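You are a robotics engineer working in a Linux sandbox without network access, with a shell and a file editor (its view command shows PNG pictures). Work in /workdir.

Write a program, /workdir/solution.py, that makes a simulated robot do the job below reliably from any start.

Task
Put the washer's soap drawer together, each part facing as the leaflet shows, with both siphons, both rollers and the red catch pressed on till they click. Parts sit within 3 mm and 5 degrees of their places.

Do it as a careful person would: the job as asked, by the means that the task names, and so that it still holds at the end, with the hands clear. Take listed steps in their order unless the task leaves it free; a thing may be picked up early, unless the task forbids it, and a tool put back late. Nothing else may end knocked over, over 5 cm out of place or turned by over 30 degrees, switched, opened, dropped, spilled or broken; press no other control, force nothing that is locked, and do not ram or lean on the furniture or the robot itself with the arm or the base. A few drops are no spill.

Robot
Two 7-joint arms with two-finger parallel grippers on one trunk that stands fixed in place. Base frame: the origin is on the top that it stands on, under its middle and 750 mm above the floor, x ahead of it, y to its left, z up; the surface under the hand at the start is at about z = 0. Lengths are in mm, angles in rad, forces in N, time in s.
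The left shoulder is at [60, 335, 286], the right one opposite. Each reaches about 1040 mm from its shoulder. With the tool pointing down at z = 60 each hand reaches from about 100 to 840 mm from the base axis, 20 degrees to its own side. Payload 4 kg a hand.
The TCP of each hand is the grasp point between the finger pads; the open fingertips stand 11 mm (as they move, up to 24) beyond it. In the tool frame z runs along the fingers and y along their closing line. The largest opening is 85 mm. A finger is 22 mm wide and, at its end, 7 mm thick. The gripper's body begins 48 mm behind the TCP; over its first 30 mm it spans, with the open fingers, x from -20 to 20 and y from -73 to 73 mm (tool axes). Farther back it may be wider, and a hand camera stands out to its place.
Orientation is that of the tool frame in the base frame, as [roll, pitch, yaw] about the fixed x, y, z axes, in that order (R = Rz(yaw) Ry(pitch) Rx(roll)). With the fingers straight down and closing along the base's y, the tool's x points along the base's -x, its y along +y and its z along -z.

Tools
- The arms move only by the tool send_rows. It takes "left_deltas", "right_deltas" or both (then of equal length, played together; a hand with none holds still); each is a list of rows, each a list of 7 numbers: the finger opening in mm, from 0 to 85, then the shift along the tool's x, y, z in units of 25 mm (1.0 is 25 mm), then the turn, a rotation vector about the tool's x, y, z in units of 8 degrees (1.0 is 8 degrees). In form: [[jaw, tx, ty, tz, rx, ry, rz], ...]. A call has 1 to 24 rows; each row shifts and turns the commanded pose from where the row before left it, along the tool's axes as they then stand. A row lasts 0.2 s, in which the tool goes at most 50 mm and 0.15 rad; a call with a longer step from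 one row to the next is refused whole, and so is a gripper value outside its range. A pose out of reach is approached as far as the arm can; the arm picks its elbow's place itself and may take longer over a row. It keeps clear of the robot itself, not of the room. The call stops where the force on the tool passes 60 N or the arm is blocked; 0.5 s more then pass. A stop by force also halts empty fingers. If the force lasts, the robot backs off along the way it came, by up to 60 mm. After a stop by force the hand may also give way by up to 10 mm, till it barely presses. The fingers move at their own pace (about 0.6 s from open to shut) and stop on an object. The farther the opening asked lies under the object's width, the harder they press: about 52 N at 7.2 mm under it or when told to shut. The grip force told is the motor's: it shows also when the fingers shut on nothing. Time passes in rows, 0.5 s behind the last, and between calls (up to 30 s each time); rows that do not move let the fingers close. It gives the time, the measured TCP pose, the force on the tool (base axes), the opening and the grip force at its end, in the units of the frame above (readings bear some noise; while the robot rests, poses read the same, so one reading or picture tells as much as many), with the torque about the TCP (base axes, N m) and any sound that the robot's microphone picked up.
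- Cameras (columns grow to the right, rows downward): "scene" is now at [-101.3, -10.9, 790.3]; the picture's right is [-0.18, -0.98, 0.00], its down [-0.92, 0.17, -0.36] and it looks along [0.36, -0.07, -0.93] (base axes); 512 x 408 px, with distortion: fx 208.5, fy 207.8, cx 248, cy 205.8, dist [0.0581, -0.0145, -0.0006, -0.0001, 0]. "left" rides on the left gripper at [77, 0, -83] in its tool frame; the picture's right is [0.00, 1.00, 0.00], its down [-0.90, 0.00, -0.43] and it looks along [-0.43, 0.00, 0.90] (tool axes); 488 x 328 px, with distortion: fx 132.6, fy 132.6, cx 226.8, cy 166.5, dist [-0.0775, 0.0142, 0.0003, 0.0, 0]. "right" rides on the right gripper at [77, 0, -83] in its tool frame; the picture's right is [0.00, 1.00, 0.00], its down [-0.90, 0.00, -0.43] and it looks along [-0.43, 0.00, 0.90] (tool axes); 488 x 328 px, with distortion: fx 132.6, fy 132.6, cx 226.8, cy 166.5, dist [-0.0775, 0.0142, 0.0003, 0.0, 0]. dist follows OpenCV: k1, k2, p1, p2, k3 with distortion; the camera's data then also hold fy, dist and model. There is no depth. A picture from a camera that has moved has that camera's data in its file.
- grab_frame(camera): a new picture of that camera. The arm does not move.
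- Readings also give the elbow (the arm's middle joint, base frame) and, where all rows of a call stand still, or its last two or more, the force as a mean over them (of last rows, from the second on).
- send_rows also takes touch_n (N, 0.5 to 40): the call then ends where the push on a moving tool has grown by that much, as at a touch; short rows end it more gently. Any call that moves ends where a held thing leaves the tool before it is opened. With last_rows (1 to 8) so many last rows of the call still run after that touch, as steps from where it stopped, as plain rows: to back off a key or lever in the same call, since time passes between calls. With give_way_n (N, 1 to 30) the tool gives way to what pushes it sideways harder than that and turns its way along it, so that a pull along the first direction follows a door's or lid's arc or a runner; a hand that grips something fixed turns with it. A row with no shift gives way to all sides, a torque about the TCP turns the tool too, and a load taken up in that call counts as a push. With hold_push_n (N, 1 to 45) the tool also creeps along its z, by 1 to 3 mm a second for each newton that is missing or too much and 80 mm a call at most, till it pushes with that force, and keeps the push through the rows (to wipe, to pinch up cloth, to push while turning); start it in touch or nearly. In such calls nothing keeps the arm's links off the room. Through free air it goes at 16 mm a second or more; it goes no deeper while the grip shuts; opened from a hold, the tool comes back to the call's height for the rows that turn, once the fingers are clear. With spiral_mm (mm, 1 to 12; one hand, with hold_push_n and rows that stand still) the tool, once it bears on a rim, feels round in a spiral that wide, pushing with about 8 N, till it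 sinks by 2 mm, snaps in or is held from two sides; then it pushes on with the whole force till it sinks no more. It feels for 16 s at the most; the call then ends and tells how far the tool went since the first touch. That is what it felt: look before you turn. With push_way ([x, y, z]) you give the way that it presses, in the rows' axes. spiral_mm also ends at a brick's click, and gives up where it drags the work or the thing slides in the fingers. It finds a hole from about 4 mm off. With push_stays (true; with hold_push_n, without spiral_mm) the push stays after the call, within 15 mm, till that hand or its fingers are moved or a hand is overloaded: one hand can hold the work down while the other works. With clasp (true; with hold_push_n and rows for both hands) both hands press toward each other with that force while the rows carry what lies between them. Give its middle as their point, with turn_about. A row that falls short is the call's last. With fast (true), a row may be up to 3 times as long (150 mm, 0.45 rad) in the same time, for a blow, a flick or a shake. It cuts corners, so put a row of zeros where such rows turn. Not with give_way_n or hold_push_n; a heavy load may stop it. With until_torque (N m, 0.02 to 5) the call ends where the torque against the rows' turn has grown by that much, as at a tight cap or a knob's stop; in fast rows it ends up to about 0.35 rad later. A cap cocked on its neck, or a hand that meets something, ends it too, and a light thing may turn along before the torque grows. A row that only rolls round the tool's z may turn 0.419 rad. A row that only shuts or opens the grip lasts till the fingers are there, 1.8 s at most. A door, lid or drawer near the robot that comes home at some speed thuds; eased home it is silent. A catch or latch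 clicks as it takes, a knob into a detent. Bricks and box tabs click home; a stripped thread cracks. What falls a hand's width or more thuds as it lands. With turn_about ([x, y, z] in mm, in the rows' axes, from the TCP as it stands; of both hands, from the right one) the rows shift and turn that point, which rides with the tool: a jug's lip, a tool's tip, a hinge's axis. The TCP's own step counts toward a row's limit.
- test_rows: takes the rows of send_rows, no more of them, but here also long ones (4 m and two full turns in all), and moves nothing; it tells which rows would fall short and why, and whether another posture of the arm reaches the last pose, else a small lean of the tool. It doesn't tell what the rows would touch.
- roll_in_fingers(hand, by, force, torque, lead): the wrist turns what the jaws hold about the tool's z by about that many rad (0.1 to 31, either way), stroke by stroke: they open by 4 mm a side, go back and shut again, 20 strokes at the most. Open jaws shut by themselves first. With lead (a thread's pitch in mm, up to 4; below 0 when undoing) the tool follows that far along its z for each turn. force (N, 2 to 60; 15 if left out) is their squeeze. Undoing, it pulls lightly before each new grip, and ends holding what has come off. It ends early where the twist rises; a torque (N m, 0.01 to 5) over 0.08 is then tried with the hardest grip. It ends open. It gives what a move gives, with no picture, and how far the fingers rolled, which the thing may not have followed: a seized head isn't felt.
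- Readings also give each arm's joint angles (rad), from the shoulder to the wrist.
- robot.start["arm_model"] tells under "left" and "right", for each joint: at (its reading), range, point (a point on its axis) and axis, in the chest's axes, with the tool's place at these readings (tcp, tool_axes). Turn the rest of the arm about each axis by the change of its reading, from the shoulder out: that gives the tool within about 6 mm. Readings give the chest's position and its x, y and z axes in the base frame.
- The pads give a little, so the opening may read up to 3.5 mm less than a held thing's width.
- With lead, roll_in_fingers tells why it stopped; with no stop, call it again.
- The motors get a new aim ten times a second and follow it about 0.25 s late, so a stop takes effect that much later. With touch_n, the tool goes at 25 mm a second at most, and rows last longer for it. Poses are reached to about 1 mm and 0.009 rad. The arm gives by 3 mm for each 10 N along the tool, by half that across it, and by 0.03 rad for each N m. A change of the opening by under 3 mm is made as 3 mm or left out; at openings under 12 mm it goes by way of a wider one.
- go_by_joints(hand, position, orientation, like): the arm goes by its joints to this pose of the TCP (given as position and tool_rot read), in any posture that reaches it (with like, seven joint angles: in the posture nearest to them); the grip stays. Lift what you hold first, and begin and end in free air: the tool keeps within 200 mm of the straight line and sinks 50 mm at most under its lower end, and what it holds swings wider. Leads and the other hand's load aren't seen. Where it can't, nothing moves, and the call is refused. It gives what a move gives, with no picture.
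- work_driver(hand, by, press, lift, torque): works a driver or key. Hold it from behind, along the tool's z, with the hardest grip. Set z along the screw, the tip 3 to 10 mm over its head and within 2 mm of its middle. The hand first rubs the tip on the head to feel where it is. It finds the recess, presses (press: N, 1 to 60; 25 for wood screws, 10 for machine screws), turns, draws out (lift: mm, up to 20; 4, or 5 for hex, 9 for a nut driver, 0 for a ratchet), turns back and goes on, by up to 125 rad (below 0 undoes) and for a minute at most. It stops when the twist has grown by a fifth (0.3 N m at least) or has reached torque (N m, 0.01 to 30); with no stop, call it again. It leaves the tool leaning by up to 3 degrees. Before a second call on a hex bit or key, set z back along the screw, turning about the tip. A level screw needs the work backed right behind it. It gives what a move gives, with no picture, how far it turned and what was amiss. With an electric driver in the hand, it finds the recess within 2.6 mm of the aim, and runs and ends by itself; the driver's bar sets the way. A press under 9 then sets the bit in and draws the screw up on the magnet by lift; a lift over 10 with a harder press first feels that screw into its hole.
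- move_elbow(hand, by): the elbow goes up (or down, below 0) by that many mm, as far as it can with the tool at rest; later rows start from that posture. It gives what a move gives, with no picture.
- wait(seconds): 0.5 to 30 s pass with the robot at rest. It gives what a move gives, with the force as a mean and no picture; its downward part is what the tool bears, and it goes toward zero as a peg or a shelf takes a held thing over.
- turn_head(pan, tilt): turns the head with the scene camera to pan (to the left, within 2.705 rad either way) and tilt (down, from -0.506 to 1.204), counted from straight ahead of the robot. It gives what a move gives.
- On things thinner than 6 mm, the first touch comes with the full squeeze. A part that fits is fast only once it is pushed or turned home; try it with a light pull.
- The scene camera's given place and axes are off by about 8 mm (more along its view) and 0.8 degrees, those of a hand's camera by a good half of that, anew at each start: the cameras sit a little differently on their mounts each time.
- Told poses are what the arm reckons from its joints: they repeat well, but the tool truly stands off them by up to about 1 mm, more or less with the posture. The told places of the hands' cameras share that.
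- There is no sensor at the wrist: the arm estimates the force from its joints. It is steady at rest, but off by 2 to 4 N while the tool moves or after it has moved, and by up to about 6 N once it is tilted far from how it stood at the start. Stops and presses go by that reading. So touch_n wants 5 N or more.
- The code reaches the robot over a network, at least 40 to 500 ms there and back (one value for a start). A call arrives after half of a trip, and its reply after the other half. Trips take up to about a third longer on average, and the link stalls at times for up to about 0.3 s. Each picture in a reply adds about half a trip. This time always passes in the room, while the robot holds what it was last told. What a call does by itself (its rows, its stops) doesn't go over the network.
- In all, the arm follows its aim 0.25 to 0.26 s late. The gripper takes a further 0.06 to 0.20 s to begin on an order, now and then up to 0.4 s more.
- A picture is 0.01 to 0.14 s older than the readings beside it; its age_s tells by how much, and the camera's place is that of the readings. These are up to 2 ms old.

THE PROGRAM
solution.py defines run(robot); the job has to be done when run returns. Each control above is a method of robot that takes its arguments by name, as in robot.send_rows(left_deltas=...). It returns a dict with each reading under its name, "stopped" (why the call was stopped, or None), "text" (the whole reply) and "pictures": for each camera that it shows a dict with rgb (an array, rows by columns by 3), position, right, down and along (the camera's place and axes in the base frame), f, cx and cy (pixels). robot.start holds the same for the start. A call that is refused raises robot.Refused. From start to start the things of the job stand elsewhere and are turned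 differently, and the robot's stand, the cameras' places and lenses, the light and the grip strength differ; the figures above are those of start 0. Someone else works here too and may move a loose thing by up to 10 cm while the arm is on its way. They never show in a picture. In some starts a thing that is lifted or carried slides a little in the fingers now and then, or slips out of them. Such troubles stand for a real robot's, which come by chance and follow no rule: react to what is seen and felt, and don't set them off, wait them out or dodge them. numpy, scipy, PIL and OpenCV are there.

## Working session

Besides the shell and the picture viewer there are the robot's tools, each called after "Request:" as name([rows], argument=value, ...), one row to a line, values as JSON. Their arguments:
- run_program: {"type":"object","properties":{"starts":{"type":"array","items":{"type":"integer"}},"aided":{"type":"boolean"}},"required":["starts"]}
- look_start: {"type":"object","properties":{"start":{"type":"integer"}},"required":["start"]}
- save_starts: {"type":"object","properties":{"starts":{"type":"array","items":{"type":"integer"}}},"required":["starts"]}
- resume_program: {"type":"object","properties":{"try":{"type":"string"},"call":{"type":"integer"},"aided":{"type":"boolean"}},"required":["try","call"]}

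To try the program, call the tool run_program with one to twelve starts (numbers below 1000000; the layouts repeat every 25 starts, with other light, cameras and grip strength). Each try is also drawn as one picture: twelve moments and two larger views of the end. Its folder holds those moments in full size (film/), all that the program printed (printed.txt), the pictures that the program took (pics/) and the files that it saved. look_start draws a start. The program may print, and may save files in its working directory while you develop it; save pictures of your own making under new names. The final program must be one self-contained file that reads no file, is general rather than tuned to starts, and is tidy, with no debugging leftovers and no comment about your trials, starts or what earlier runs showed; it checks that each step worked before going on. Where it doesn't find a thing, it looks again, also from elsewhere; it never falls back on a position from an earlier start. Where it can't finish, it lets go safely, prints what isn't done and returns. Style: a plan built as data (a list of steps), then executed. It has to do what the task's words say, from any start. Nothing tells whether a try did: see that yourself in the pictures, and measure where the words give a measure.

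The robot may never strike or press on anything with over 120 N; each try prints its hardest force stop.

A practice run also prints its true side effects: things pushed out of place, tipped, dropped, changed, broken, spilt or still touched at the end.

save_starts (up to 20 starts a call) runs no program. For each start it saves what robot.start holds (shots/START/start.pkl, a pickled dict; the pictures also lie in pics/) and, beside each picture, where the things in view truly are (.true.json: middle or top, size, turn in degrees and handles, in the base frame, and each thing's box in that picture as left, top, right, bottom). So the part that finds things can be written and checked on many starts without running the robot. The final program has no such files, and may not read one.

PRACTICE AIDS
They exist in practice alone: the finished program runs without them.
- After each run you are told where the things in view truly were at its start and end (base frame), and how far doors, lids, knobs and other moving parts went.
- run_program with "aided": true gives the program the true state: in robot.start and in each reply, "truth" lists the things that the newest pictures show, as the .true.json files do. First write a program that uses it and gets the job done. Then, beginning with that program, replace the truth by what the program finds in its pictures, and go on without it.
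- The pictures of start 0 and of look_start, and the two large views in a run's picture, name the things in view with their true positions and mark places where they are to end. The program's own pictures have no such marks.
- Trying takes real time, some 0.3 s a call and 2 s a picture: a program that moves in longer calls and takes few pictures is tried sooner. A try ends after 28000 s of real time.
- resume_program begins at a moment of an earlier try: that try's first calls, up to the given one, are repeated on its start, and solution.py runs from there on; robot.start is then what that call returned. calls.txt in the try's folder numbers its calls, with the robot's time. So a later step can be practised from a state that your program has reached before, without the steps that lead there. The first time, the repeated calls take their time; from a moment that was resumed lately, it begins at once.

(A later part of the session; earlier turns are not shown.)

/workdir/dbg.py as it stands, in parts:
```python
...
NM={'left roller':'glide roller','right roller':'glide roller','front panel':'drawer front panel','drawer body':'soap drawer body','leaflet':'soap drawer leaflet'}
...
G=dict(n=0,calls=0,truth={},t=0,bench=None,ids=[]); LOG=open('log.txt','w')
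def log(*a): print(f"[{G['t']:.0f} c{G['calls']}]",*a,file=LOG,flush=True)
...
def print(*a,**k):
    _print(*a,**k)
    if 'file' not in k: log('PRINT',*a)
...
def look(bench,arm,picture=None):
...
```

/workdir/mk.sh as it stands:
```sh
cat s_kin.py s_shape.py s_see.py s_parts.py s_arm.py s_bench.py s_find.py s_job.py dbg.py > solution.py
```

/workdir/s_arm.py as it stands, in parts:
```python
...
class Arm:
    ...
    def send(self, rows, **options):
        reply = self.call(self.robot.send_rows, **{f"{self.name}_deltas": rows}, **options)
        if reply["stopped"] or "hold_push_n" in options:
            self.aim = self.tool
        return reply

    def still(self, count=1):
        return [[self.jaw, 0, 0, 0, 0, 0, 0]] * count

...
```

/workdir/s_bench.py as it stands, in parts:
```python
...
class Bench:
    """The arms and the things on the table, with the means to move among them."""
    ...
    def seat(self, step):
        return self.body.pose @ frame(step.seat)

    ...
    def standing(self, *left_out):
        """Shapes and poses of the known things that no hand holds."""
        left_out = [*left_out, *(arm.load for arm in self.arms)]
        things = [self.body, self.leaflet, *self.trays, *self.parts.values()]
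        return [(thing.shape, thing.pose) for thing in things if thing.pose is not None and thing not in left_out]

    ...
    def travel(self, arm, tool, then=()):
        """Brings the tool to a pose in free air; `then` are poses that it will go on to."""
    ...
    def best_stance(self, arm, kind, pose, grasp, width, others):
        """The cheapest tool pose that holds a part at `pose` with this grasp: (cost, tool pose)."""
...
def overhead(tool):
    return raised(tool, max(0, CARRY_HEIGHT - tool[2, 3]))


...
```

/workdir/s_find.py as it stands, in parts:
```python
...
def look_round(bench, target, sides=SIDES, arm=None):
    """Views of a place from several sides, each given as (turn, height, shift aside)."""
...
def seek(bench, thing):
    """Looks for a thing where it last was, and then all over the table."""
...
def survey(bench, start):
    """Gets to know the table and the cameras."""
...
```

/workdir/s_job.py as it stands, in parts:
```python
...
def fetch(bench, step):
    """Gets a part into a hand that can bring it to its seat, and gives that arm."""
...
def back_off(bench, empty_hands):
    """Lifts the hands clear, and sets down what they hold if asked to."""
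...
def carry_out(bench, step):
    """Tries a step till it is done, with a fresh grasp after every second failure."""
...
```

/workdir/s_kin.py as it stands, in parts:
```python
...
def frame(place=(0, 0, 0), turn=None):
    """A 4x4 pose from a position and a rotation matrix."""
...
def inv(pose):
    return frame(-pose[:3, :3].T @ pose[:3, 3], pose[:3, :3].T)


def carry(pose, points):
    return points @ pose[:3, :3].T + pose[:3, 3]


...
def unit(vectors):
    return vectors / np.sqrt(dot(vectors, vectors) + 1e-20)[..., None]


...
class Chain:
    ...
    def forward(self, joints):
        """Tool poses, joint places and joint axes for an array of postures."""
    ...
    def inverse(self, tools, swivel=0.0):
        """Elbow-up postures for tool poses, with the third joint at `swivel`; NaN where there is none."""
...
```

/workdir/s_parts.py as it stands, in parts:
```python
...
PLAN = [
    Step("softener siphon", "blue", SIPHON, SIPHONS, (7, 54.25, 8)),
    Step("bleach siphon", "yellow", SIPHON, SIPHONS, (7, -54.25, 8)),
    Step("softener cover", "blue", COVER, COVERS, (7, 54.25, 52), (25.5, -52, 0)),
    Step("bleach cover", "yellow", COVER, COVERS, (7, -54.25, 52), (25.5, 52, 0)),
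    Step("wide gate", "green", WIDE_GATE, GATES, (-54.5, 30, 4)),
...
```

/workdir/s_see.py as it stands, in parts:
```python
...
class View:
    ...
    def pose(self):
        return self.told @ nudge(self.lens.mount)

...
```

View /workdir/o.png

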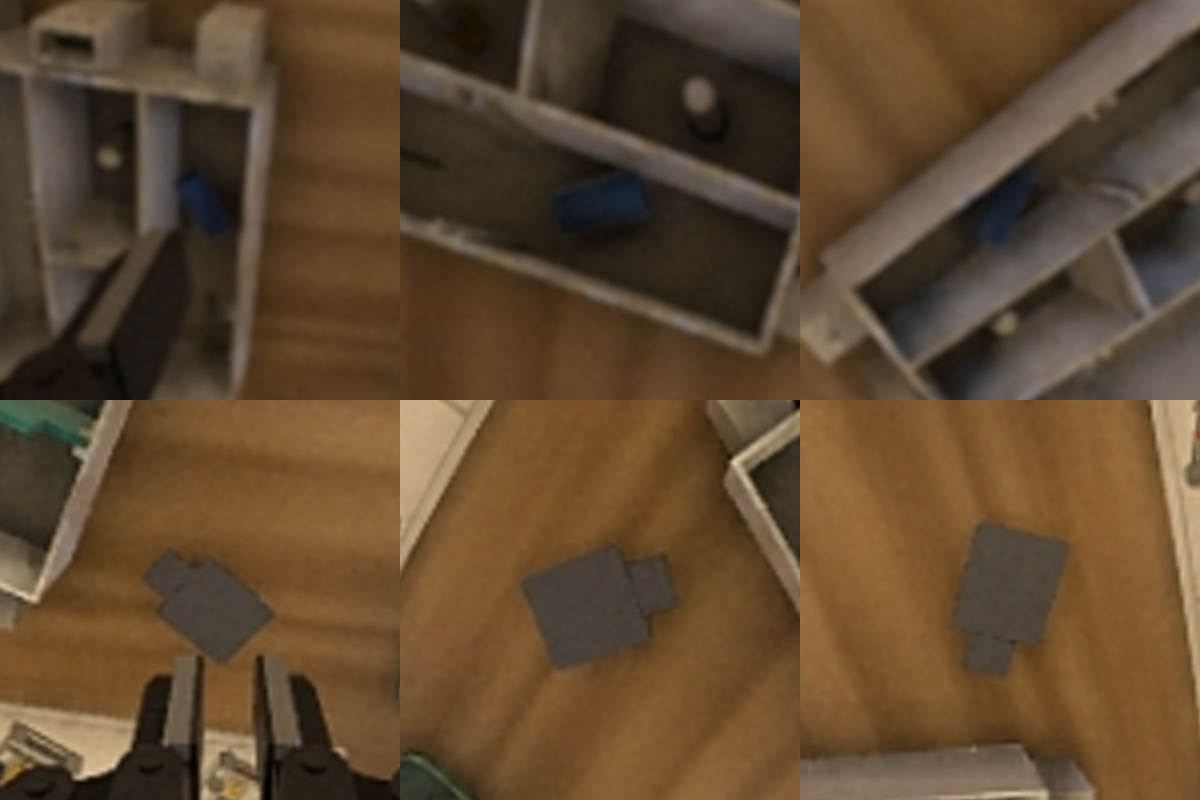

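```bash
cd /workdir && cat > hook_common.py <<'E'


def toss(bench,arm,step,rng,f=None):
    _,tool=bench.best_stance(arm,step.kind,bench.seat(step),arm.grasp,arm.hold.width,bench.standing())
    goal=overhead(tool); j0=arm.joints; j1=arm.chain.inverse(goal)[0]; f=rng.uniform(0.05,0.9) if f is None else f
    mid=arm.chain.forward(j0+(j1-j0)*f)[0][0]; nxt=arm.chain.forward(j0+(j1-j0)*(f+.1))[0][0]
    d=unit((nxt-mid)[:3,3]*(1,1,0)); mid=frame(-45*d)@mid; mid[2,3]=185
    bench.travel(arm,mid,[frame(90*d)@mid])
    s=(arm.tool[:3,:3].T@d*28/25).tolist()
    arm.send([[0,*s,0,0,0]]+[[arm.hold.width+5,*s,0,0,0]]*2); arm.jaw=arm.hold.width+5; arm.aim=arm.tool
    arm.send(arm.still(5)); log('TOSSED',step.name,round(f,2))
def true_of(bench,arm,step):
    look(bench,arm); n=NM.get(step.name,step.name); ts=[t for k,t in G['truth'].items() if n in k]
    if 'roller' in n:
        o=[p.pose[:3,3] for s,p in bench.parts.items() if 'roller' in s.name and s is not step and p.pose is not None]
        ts=sorted(ts,key=lambda t:-np.linalg.norm(t['centre']-o[0])) if o else ts
    return ts[0]
E
cat > hook_data.py <<'E'
def _run(robot):
    bench=Bench(robot); survey(bench,robot.start); rng=np.random.default_rng(int(abs(bench.body.pose[0,3])*1000)); early=rng.random()<.5
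    for k,step in enumerate(PLAN):
        try:
            if early and k<4: carry_out(bench,step); continue
            seek(bench,bench.body); arm=fetch(bench,step); toss(bench,arm,step,rng)
            part=arm.load; arm.load=None; part.pose=None; part.last=None
            t=true_of(bench,arm,step); c=np.array(t['centre']); n0=G['n']
            look_round(bench,np.r_[arm.tool[:2,3],0]); t=true_of(bench,arm,step); c=np.array(t['centre']); n1=G['n']
            if c[2]>-5: look_round(bench,c*(1,1,0),((-120,140,0),(0,140,0),(120,140,0)))
            t=true_of(bench,arm,step); b=carry(inv(bench.body.pose),np.array(t['centre']))
            print('FELL',step.name,'v',n0,n1,G['n']-1,t['centre'],'tilt',t['tilt'],t['foot_top_z'],'body',b[:2].round() if abs(b[0])<110 and abs(b[1])<150 else '-','off',round(np.linalg.norm(c[:2]-carry(frame(),G.get('at',c))[:2])),file=LOG,flush=True)
        except Trouble as e:
            log('TROUBLE',e); back_off(bench,True)
E
cat s_kin.py s_shape.py s_see.py s_parts.py s_arm.py s_bench.py s_find.py s_job.py dbg.py hook_common.py hook_data.py > solution.py; python -c "import solution"
```

```text
(no output)
```

Request:
run_program(starts=[0,1,3,5,6,8,11,12], aided=true)

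```text
start 0: the program ran to its end; ended at 714 s after 301 calls; force stops 0; side effects: none; picture: runs/024_start0/film.png
truly, at the start (base frame, mm): soap drawer body middle [260.0, -134.0, 30.0], turned -107.0 degrees; softener cover middle [344.0, 235.0, 22.0], turned 180.0 degrees; bleach cover middle [193.0, 165.0, 19.0], turned -103.0 degrees; wide gate middle [420.0, 186.0, 42.0], turned -100.0 degrees; narrow gate middle [436.0, 276.0, 42.0], turned -100.0 degrees; drawer front panel middle [316.0, -466.0, 41.0], turned -11.0 degrees; softener siphon middle [235.0, 221.0, 24.0], turned -100.0 degrees; bleach siphon middle [251.0, 309.0, 24.0], turned -100.0 degrees; glide roller middle [284.0, -388.0, 11.0], turned -5.0 degrees; glide roller middle [329.0, -376.0, 11.0], turned -101.0 degrees; release catch middle [405.0, -391.0, 19.0], turned -101.0 degrees; soap drawer leaflet middle [585.0, -100.0, 133.0], turned -90.0 degrees; soap drawer trim tray middle [323.0, -431.0, 6.0], turned -101.0 degrees; soap drawer insert tray middle [332.0, 249.0, 10.0], turned -100.0 degrees
truly, at the end (base frame, mm): soap drawer body middle [258.0, -136.0, 30.0], turned -108.0 degrees; softener cover middle [304.0, -158.0, 62.0], turned -108.0 degrees; bleach cover middle [199.0, -125.0, 62.0], turned -108.0 degrees; wide gate middle [324.0, 61.0, 2.0], turned -83.0 degrees; narrow gate middle [345.0, -22.0, 2.0], turned -124.0 degrees; drawer front panel middle [193.0, -115.0, 78.0], turned -161.0 degrees; softener siphon middle [303.0, -158.0, 28.0], turned 53.0 degrees; glide roller middle [356.0, -266.0, 7.0], turned -35.0 degrees; glide roller middle [437.0, -157.0, 7.0], turned -106.0 degrees; release catch middle [405.0, -391.0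, 19.0], turned -101.0 degrees; soap drawer trim tray middle [323.0, -431.0, 6.0], turned -101.0 degrees; soap drawer leaflet middle [585.0, -100.0, 133.0], turned -90.0 degrees; soap drawer insert tray middle [331.0, 249.0, 10.0], turned -100.0 degrees
truly, parts that move: spray bottle trigger turns from 0 (shut) to 20 (open) degrees: -0 at the start, -0 to -0 on the way, -0 at the end
bleach cover: it lies otherwise than it seemed
TRUTH BAD ['wide gate', 'narrow gate', 'left roller', 'right roller', 'release catch', 'front panel']
sim 713s real 875s

start 1: the program ran to its end; ended at 936 s after 334 calls; force stops 0; side effects: none; picture: runs/024_start1/film.png
truly, at the start (base frame, mm): soap drawer body middle [308.0, -125.0, 30.0], turned 164.0 degrees; softener cover middle [307.0, 274.0, 22.0], turned 171.0 degrees; bleach cover middle [234.0, 170.0, 21.0], turned 80.0 degrees; wide gate middle [417.0, 190.0, 42.0], turned -100.0 degrees; narrow gate middle [433.0, 280.0, 42.0], turned -100.0 degrees; drawer front panel middle [334.0, -446.0, 41.0], turned 5.0 degrees; softener siphon middle [232.0, 225.0, 24.0], turned -100.0 degrees; bleach siphon middle [248.0, 313.0, 24.0], turned -100.0 degrees; glide roller middle [265.0, -403.0, 11.0], turned 27.0 degrees; glide roller middle [322.0, -356.0, 11.0], turned -85.0 degrees; release catch middle [399.0, -350.0, 19.0], turned -85.0 degrees; soap drawer leaflet middle [589.0, -59.0, 133.0], turned -90.0 degrees; soap drawer trim tray middle [331.0, -410.0, 6.0], turned -85.0 degrees; soap drawer insert tray middle [328.0, 253.0, 10.0], turned -100.0 degrees
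truly, at the end (base frame, mm): soap drawer body middle [308.0, -125.0, 30.0], turned 164.0 degrees; softener cover middle [371.0, 112.0, 20.0], turned -176.0 degrees; bleach cover middle [270.0, 120.0, 10.0], turned 89.0 degrees; wide gate middle [474.0, 237.0, 9.0], turned 119.0 degrees; narrow gate middle [460.0, 85.0, 2.0], turned -9.0 degrees; drawer front panel middle [376.0, -405.0, 45.0], turned 30.0 degrees; softener siphon middle [333.0, -32.0, 24.0], turned -19.0 degrees; bleach siphon middle [326.0, 34.0, 10.0], turned -147.0 degrees; glide roller middle [219.0, -310.0, 13.0], turned -30.0 degrees; glide roller middle [336.0, -291.0, 7.0], turned -23.0 degrees; release catch middle [376.0, -269.0, 7.0], turned 169.0 degrees; soap drawer trim tray middle [331.0, -410.0, 6.0], turned -85.0 degrees; soap drawer insert tray middle [324.0, 263.0, 10.0], turned -104.0 degrees; spray bottle middle [450.0, -785.0, 7.0], turned -90.0 degrees; soap drawer leaflet middle [589.0, -59.0, 133.0], turned -90.0 degrees
truly, parts that move: spray bottle trigger turns from 0 (shut) to 20 (open) degrees: -0 at the start, -0 to -0 on the way, -0 at the end
TRUTH BAD ['softener siphon', 'bleach siphon', 'softener cover', 'bleach cover', 'wide gate', 'narrow gate', 'left roller', 'right roller', 'release catch', 'front panel']
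sim 936s real 1041s

start 3: the program ran to its end; ended at 821 s after 330 calls; force stops 0; side effects: none; picture: runs/024_start3/film.png
truly, at the start (base frame, mm): soap drawer body middle [306.0, -102.0, 30.0], turned 90.0 degrees; softener cover middle [325.0, 305.0, 22.0], turned 72.0 degrees; bleach cover middle [312.0, 173.0, 22.0], turned -139.0 degrees; wide gate middle [425.0, 188.0, 42.0], turned -88.0 degrees; narrow gate middle [422.0, 280.0, 42.0], turned -88.0 degrees; drawer front panel middle [322.0, -439.0, 41.0], turned 5.0 degrees; softener siphon middle [237.0, 184.0, 24.0], turned -88.0 degrees; bleach siphon middle [234.0, 274.0, 24.0], turned -88.0 degrees; glide roller middle [286.0, -558.0, 7.0], turned -26.0 degrees; glide roller middle [310.0, -350.0, 11.0], turned -85.0 degrees; release catch middle [386.0, -343.0, 19.0], turned -85.0 degrees; soap drawer leaflet middle [580.0, -60.0, 133.0], turned -90.0 degrees; soap drawer trim tray middle [319.0, -404.0, 6.0], turned -85.0 degrees; soap drawer insert tray middle [326.0, 232.0, 10.0], turned -88.0 degrees
truly, at the end (base frame, mm): soap drawer body middle [308.0, -96.0, 30.0], turned 91.0 degrees; softener cover middle [258.0, -90.0, 62.0], turned 90.0 degrees; bleach cover middle [367.0, -89.0, 62.0], turned 91.0 degrees; wide gate middle [355.0, -17.0, 62.0], turned -174.0 degrees; narrow gate middle [392.0, 316.0, 18.0], turned 121.0 degrees; drawer front panel middle [432.0, -243.0, 44.0], turned 71.0 degrees; glide roller middle [377.0, -220.0, 7.0], turned -11.0 degrees; glide roller middle [304.0, -245.0, 7.0], turned -139.0 degrees; release catch middle [367.0, -210.0, 12.0], turned 173.0 degrees; soap drawer trim tray middle [319.0, -404.0, 6.0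], turned -85.0 degrees; soap drawer leaflet middle [581.0, -59.0, 133.0], turned -90.0 degrees; soap drawer insert tray middle [326.0, 232.0, 10.0], turned -88.0 degrees
truly, parts that move: spray bottle trigger turns from 0 (shut) to 20 (open) degrees: -0 at the start, -0 to -0 on the way, -0 at the end
TRUTH BAD ['wide gate', 'narrow gate', 'left roller', 'right roller', 'release catch', 'front panel']
sim 821s real 993s

start 5: the program ran to its end; ended at 1037 s after 337 calls; force stops 0; side effects: none; picture: runs/024_start5/film.png
truly, at the start (base frame, mm): soap drawer body middle [305.0, -115.0, 30.0], turned -112.0 degrees; softener cover middle [300.0, 262.0, 22.0], turned 0.0 degrees; bleach cover middle [319.0, 140.0, 22.0], turned -77.0 degrees; wide gate middle [415.0, 161.0, 42.0], turned -77.0 degrees; narrow gate middle [394.0, 250.0, 42.0], turned -77.0 degrees; drawer front panel middle [354.0, -498.0, 41.0], turned 7.0 degrees; softener siphon middle [232.0, 119.0, 24.0], turned -77.0 degrees; bleach siphon middle [211.0, 206.0, 24.0], turned -77.0 degrees; glide roller middle [239.0, -413.0, 11.0], turned -105.0 degrees; glide roller middle [339.0, -408.0, 11.0], turned -83.0 degrees; release catch middle [415.0, -400.0, 19.0], turned -83.0 degrees; soap drawer leaflet middle [583.0, -25.0, 133.0], turned -92.0 degrees; soap drawer trim tray middle [350.0, -462.0, 6.0], turned -83.0 degrees; soap drawer insert tray middle [309.0, 184.0, 10.0], turned -77.0 degrees
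truly, at the end (base frame, mm): 
truly, parts that move: spray bottle trigger turns from 0 (shut) to 20 (open) degrees: -0 at the start, -0 to -0 on the way, -0 at the end
TRUTH BAD ['softener siphon', 'bleach siphon', 'softener cover', 'bleach cover', 'wide gate', 'narrow gate', 'left roller', 'right roller', 'release catch', 'front panel']
sim 1035s real 1149s

start 6: the program ran to its end; ended at 947 s after 301 calls; force stops 0; side effects: spray was pushed out of place; picture: runs/024_start6/film.png
truly, at the start (base frame, mm): soap drawer body middle [289.0, -118.0, 30.0], turned -80.0 degrees; softener cover middle [336.0, 303.0, 22.0], turned -151.0 degrees; bleach cover middle [377.0, 177.0, 22.0], turned -156.0 degrees; wide gate middle [427.0, 191.0, 42.0], turned -80.0 degrees; narrow gate middle [411.0, 281.0, 42.0], turned -80.0 degrees; drawer front panel middle [334.0, -452.0, 41.0], turned 7.0 degrees; softener siphon middle [242.0, 159.0, 24.0], turned -80.0 degrees; bleach siphon middle [226.0, 248.0, 24.0], turned -80.0 degrees; glide roller middle [250.0, -341.0, 11.0], turned 28.0 degrees; glide roller middle [318.0, -363.0, 11.0], turned -83.0 degrees; release catch middle [394.0, -353.0, 19.0], turned -83.0 degrees; soap drawer leaflet middle [585.0, -100.0, 133.0], turned -90.0 degrees; soap drawer insert tray middle [322.0, 220.0, 10.0], turned -80.0 degrees; soap drawer trim tray middle [329.0, -417.0, 6.0], turned -83.0 degrees
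truly, at the end (base frame, mm): soap drawer body middle [289.0, -118.0, 30.0], turned -80.0 degrees; softener cover middle [391.0, 65.0, 10.0], turned 46.0 degrees; bleach cover middle [371.0, 32.0, 13.0], turned -122.0 degrees; wide gate middle [313.0, 44.0, 6.0], turned 11.0 degrees; narrow gate middle [411.0, 281.0, 42.0], turned -80.0 degrees; drawer front panel middle [112.0, -212.0, 24.0], turned -43.0 degrees; softener siphon middle [336.0, -47.0, 14.0], turned -66.0 degrees; bleach siphon middle [263.0, -17.0, 10.0], turned -93.0 degrees; glide roller middle [377.0, -216.0, 7.0], turned 5.0 degrees; glide roller middle [433.0, -215.0, 7.0], turned -128.0 degrees; release catch middle [377.0, -280.0, 7.0], turned -40.0 degrees; soap drawer insert tray middle [322.0, 220.0, 10.0], turned -80.0 degrees; soap drawer trim tray middle [329.0, -416.0, 6.0], turned -83.0 degrees
truly, parts that move: spray bottle trigger turns from 0 (shut) to 20 (open) degrees: -0 at the start, -0 to -0 on the way, -0 at the end
TRUTH BAD ['softener siphon', 'bleach siphon', 'softener cover', 'bleach cover', 'wide gate', 'narrow gate', 'left roller', 'right roller', 'release catch', 'front panel']
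sim 945s real 1010s

start 8: the program ran to its end; ended at 858 s after 350 calls; force stops 0; side effects: sd front is still touched; picture: runs/024_start8/film.png
truly, at the start (base frame, mm): soap drawer body middle [261.0, -88.0, 30.0], turned -93.0 degrees; softener cover middle [279.0, 370.0, 21.0], turned -136.0 degrees; bleach cover middle [278.0, 155.0, 19.0], turned -12.0 degrees; wide gate middle [375.0, 231.0, 42.0], turned -85.0 degrees; narrow gate middle [368.0, 322.0, 42.0], turned -85.0 degrees; drawer front panel middle [271.0, -371.0, 41.0], turned -9.0 degrees; softener siphon middle [188.0, 217.0, 24.0], turned -85.0 degrees; bleach siphon middle [180.0, 307.0, 24.0], turned -85.0 degrees; glide roller middle [200.0, -307.0, 11.0], turned 9.0 degrees; glide roller middle [280.0, -280.0, 11.0], turned -99.0 degrees; release catch middle [356.0, -292.0, 19.0], turned -99.0 degrees; soap drawer leaflet middle [538.0, -19.0, 133.0], turned -89.0 degrees; soap drawer insert tray middle [274.0, 269.0, 10.0], turned -85.0 degrees; soap drawer trim tray middle [277.0, -336.0, 6.0], turned -99.0 degrees
truly, at the end (base frame, mm): soap drawer body middle [263.0, -95.0, 30.0], turned -93.0 degrees; softener cover middle [314.0, -104.0, 62.0], turned -93.0 degrees; bleach cover middle [204.0, -99.0, 62.0], turned -93.0 degrees; wide gate middle [351.0, 31.0, 2.0], turned 92.0 degrees; narrow gate middle [405.0, 147.0, 8.0], turned 170.0 degrees; drawer front panel middle [87.0, -12.0, 38.0], turned -93.0 degrees; softener siphon middle [313.0, -104.0, 28.0], turned 41.0 degrees; glide roller middle [304.0, -226.0, 12.0], turned -94.0 degrees; glide roller middle [344.0, -202.0, 7.0], turned -117.0 degrees; release catch middle [446.0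, -446.0, 12.0], turned -85.0 degrees; soap drawer insert tray middle [273.0, 269.0, 10.0], turned -85.0 degrees; soap drawer trim tray middle [277.0, -336.0, 6.0], turned -99.0 degrees; soap drawer leaflet middle [538.0, -19.0, 133.0], turned -89.0 degrees
truly, parts that move: spray bottle trigger turns from 0 (shut) to 20 (open) degrees: -0 at the start, -0 to -0 on the way, -0 at the end
softener cover: it isn't where it was seen
TRUTH BAD ['wide gate', 'narrow gate', 'left roller', 'right roller', 'release catch', 'front panel']
sim 857s real 1033s

start 11: the program ran to its end; ended at 915 s after 327 calls; force stops 0; side effects: none; picture: runs/024_start11/film.png
truly, at the start (base frame, mm): soap drawer body middle [321.0, -112.0, 30.0], turned -86.0 degrees; softener cover middle [409.0, 287.0, 22.0], turned -59.0 degrees; bleach cover middle [393.0, 164.0, 22.0], turned 124.0 degrees; wide gate middle [485.0, 184.0, 42.0], turned -89.0 degrees; narrow gate middle [484.0, 276.0, 42.0], turned -89.0 degrees; drawer front panel middle [359.0, -421.0, 41.0], turned -10.0 degrees; softener siphon middle [297.0, 182.0, 24.0], turned -89.0 degrees; bleach siphon middle [296.0, 272.0, 24.0], turned -89.0 degrees; glide roller middle [327.0, -368.0, 11.0], turned -103.0 degrees; glide roller middle [370.0, -331.0, 11.0], turned -100.0 degrees; release catch middle [445.0, -344.0, 19.0], turned -100.0 degrees; soap drawer leaflet middle [633.0, -89.0, 133.0], turned -91.0 degrees; soap drawer insert tray middle [387.0, 229.0, 10.0], turned -89.0 degrees; soap drawer trim tray middle [365.0, -386.0, 6.0], turned -100.0 degrees
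truly, at the end (base frame, mm): soap drawer body middle [321.0, -112.0, 30.0], turned -86.0 degrees; softener cover middle [496.0, 74.0, 12.0], turned -159.0 degrees; bleach cover middle [390.0, 49.0, 10.0], turned 173.0 degrees; wide gate middle [448.0, 83.0, 38.0], turned -89.0 degrees; narrow gate middle [573.0, 157.0, 2.0], turned -111.0 degrees; drawer front panel middle [283.0, -193.0, 60.0], turned -63.0 degrees; softener siphon middle [194.0, 10.0, 10.0], turned -139.0 degrees; bleach siphon middle [322.0, 192.0, 24.0], turned -123.0 degrees; glide roller middle [523.0, -179.0, 12.0], turned 0.0 degrees; soap drawer trim tray middle [365.0, -386.0, 6.0], turned -100.0 degrees; soap drawer leaflet middle [634.0, -89.0, 133.0], turned -91.0 degrees; soap drawer insert tray middle [386.0, 229.0, 10.0], turned -89.0 degrees
truly, parts that move: spray bottle trigger turns from 0 (shut) to 20 (open) degrees: -0 at the start, -0 to -0 on the way, -0 at the end
TRUTH BAD ['softener siphon', 'bleach siphon', 'softener cover', 'bleach cover', 'wide gate', 'narrow gate', 'left roller', 'right roller', 'release catch', 'front panel']
sim 915s real 1035s

start 12: the program ran to its end; ended at 981 s after 334 calls; force stops 0; side effects: none; picture: runs/024_start12/film.png
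truly, at the start (base frame, mm): soap drawer body middle [264.0, -81.0, 30.0], turned -106.0 degrees; softener cover middle [281.0, 346.0, 22.0], turned -103.0 degrees; bleach cover middle [260.0, 222.0, 22.0], turned -135.0 degrees; wide gate middle [355.0, 233.0, 42.0], turned -103.0 degrees; narrow gate middle [376.0, 323.0, 42.0], turned -103.0 degrees; drawer front panel middle [267.0, -419.0, 41.0], turned 2.0 degrees; softener siphon middle [172.0, 279.0, 24.0], turned -103.0 degrees; bleach siphon middle [193.0, 366.0, 24.0], turned -103.0 degrees; glide roller middle [184.0, -331.0, 11.0], turned -88.0 degrees; glide roller middle [259.0, -328.0, 11.0], turned -88.0 degrees; release catch middle [336.0, -326.0, 19.0], turned -88.0 degrees; soap drawer leaflet middle [536.0, -61.0, 133.0], turned -90.0 degrees; soap drawer insert tray middle [270.0, 302.0, 10.0], turned -103.0 degrees; soap drawer trim tray middle [266.0, -383.0, 6.0], turned -88.0 degrees
truly, at the end (base frame, mm): soap drawer body middle [264.0, -82.0, 30.0], turned -106.0 degrees; softener cover middle [403.0, 122.0, 11.0], turned 33.0 degrees; bleach cover middle [255.0, 135.0, 10.0], turned -129.0 degrees; wide gate middle [367.0, 46.0, 2.0], turned 47.0 degrees; narrow gate middle [320.0, 66.0, 5.0], turned -163.0 degrees; drawer front panel middle [256.0, -150.0, 60.0], turned -148.0 degrees; softener siphon middle [437.0, 158.0, 10.0], turned -68.0 degrees; bleach siphon middle [381.0, -12.0, 9.0], turned 74.0 degrees; glide roller middle [360.0, -254.0, 7.0], turned 152.0 degrees; glide roller middle [509.0, -459.0, 7.0], turned -140.0 degrees; release catch middle [401.0, -237.0, 12.0], turned 138.0 degrees; soap drawer leaflet middle [536.0, -61.0, 133.0], turned -90.0 degrees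; soap drawer trim tray middle [266.0, -383.0, 6.0], turned -88.0 degrees; soap drawer insert tray middle [274.0, 301.0, 10.0], turned -103.0 degrees
truly, parts that move: spray bottle trigger turns from 0 (shut) to 20 (open) degrees: -0 at the start, -0 to -0 on the way, -0 at the end
TRUTH BAD ['softener siphon', 'bleach siphon', 'softener cover', 'bleach cover', 'wide gate', 'narrow gate', 'left roller', 'right roller', 'release catch', 'front panel']
sim 981s real 1121s
```

```bash
cd /workdir && sh mk.sh; grep -H "^FELL" runs/024*/log.txt | sed 's/runs.024_start//; s/.log.txt:FELL//; s/ off 0//; s/\.0//g' | awk '{k=$3; print k, $0}' | sort -s -k1,1 | cut -d' ' -f2- ; grep -H TROUBLE runs/024*/log.txt | cut -c1-150
```

```text
1 release catch v 116 120 123 [376, -269, 7] tilt 56 [-13, 27] body [-104.  123.]
11 release catch v 116 120 123 [443, -220, 12] tilt 90 [0, 24] body -
12 release catch v 116 120 123 [401, -237, 12] tilt 90 [0, 24] body -
3 release catch v 96 100 103 [367, -210, 12] tilt 90 [0, 24] body -
5 release catch v 116 120 123 [415, -400, 19] tilt 0 [4, 34] body -
6 release catch v 96 100 103 [377, -280, 7] tilt 56 [-13, 27] body -
8 release catch v 96 100 103 [446, -446, 12] tilt 90 [0, 24] body -
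1 softener cover v 44 48 51 [379, 113, 21] tilt 12 [0, 42] body -
1 bleach cover v 56 60 63 [270, 120, 10] tilt 0 [0, 20] body -
11 softener cover v 44 48 51 [496, 74, 12] tilt 140 [-12, 35] body -
11 bleach cover v 56 60 63 [390, 49, 10] tilt 0 [0, 20] body -
12 softener cover v 44 48 51 [391, 101, 12] tilt 140 [-12, 35] body -
12 bleach cover v 56 60 63 [255, 135, 10] tilt 0 [0, 20] body -
5 softener cover v 44 48 51 [345, 206, 24] tilt 3 [12, 37] body -
5 bleach cover v 56 60 63 [294, 71, 21] tilt 5 [5, 36] body -
6 softener cover v 41 45 48 [390, 65, 10] tilt 0 [0, 20] body -
0 wide gate v 44 48 51 [324, 61, 2] tilt 90 [0, 4] body -
0 narrow gate v 56 60 63 [345, -22, 2] tilt 90 [0, 4] body -
1 wide gate v 68 72 75 [474, 237, 10] tilt 99 [-2, 22] body -
1 narrow gate v 80 84 87 [460, 85, 2] tilt 90 [0, 4] body -
11 wide gate v 68 72 75 [448, 83, 38] tilt 0 [0, 75] body -
11 narrow gate v 80 84 87 [573, 157, 2] tilt 90 [0, 4] body -
12 wide gate v 68 72 75 [367, 46, 2] tilt 90 [0, 4] body -
12 narrow gate v 80 84 87 [320, 66, 5] tilt 94 [0, 11] body -
3 wide gate v 48 52 55 [355, -17, 62] tilt 90 [60, 64] body [ 78. -42.]
3 narrow gate v 60 64 67 [392, 316, 18] tilt 84 [8, 27] body -
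5 wide gate v 68 72 75 [415, 161, 42] tilt 0 [4, 79] body -
5 narrow gate v 80 84 87 [438, -11, 4] tilt 90 [0, 9] body -
6 wide gate v 58 62 65 [313, 44, 6] tilt 90 [0, 12] body -
8 wide gate v 48 52 55 [351, 31, 2] tilt 90 [0, 4] body -
8 narrow gate v 60 64 67 [405, 147, 8] tilt 98 [0, 16] body -
0 front panel v 95 99 102 [193, -115, 78] tilt 90 [60, 97] body [ -1. -63.]
1 front panel v 128 132 135 [376, -405, 45] tilt 2 [4, 86] body -
11 front panel v 128 132 135 [283, -193, 60] tilt 90 [41, 78] body [ 77. -39.]
12 front panel v 128 132 134 [256, -150, 60] tilt 90 [41, 78] body [68. 14.]
3 front panel v 108 112 115 [432, -243, 44] tilt 4 [-1, 89] body -
5 front panel v 128 132 135 [354, -498, 41] tilt 0 [4, 78] body -
6 front panel v 108 112 115 [112, -212, 24] tilt 98 [0, 47] body -
8 front panel v 111 115 115 [87, -12, 38] tilt 49 [0, 76] body -
0 left roller v 68 72 75 [437, -157, 7] tilt 0 [0, 14] body -
0 right roller v 80 84 87 [356, -266, 7] tilt 0 [0, 14] body [ 94. 138.]
1 left roller v 92 96 99 [336, -291, 7] tilt 0 [0, 14] body -
1 right roller v 104 108 111 [219, -310, 13] tilt 141 [-3, 29] body -
11 left roller v 92 96 99 [523, -179, 12] tilt 90 [-4, 28] body -
11 right roller v 104 108 111 [394, -302, 15] tilt 21 [4, 26] body -
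12 left roller v 92 96 99 [379, -242, 7] tilt 0 [0, 14] body -
12 right roller v 104 108 111 [379, -242, 7] tilt 0 [0, 14] body -
3 left roller v 72 76 79 [304, -245, 7] tilt 0 [0, 14] body -
3 right roller v 84 88 91 [368, -212, 7] tilt 0 [0, 14] body -
5 left roller v 92 96 99 [475, -100, 12] tilt 90 [-3, 27] body -
5 right roller v 104 108 111 [239, -413, 11] tilt 0 [4, 18] body -
6 left roller v 72 76 79 [433, -215, 7] tilt 0 [0, 14] body -
6 right roller v 84 88 91 [377, -216, 7] tilt 0 [0, 14] body -
8 left roller v 72 76 79 [323, -219, 7] tilt 180 [0, 14] body -
8 right roller v 84 88 91 [304, -226, 12] tilt 90 [-4, 29] body -
1 softener siphon v 20 24 27 [333, -32, 24] tilt 0 [4, 44] body [  1. -93.]
1 bleach siphon v 32 36 39 [326, 34, 10] tilt 90 [-3, 23] body -
11 softener siphon v 20 24 27 [348, 104, 9] tilt 90 [-2, 21] body -
11 bleach siphon v 32 36 39 [323, 192, 24] tilt 0 [4, 44] body -
12 softener siphon v 20 24 27 [427, 185, 10] tilt 90 [-1, 20] body -
12 bleach siphon v 32 36 39 [395, 55, 10] tilt 90 [-4, 23] body -
5 softener siphon v 20 24 27 [409, -107, 24] tilt 180 [4, 44] body [-45.  98.]
5 bleach siphon v 32 36 39 [232, 148, 24] tilt 0 [4, 44] body -
6 softener siphon v 17 21 24 [336, -47, 14] tilt 90 [1, 26] body [-62.  63.]
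6 bleach siphon v 29 33 36 [273, 13, 10] tilt 90 [-2, 21] body -
runs/024_start0/log.txt:[624 c267] TROUBLE it isn't where it was seen
runs/024_start6/log.txt:[466 c135] TROUBLE it lies otherwise than it seemed
runs/024_start6/log.txt:[583 c172] TROUBLE it isn't where it was seen
```

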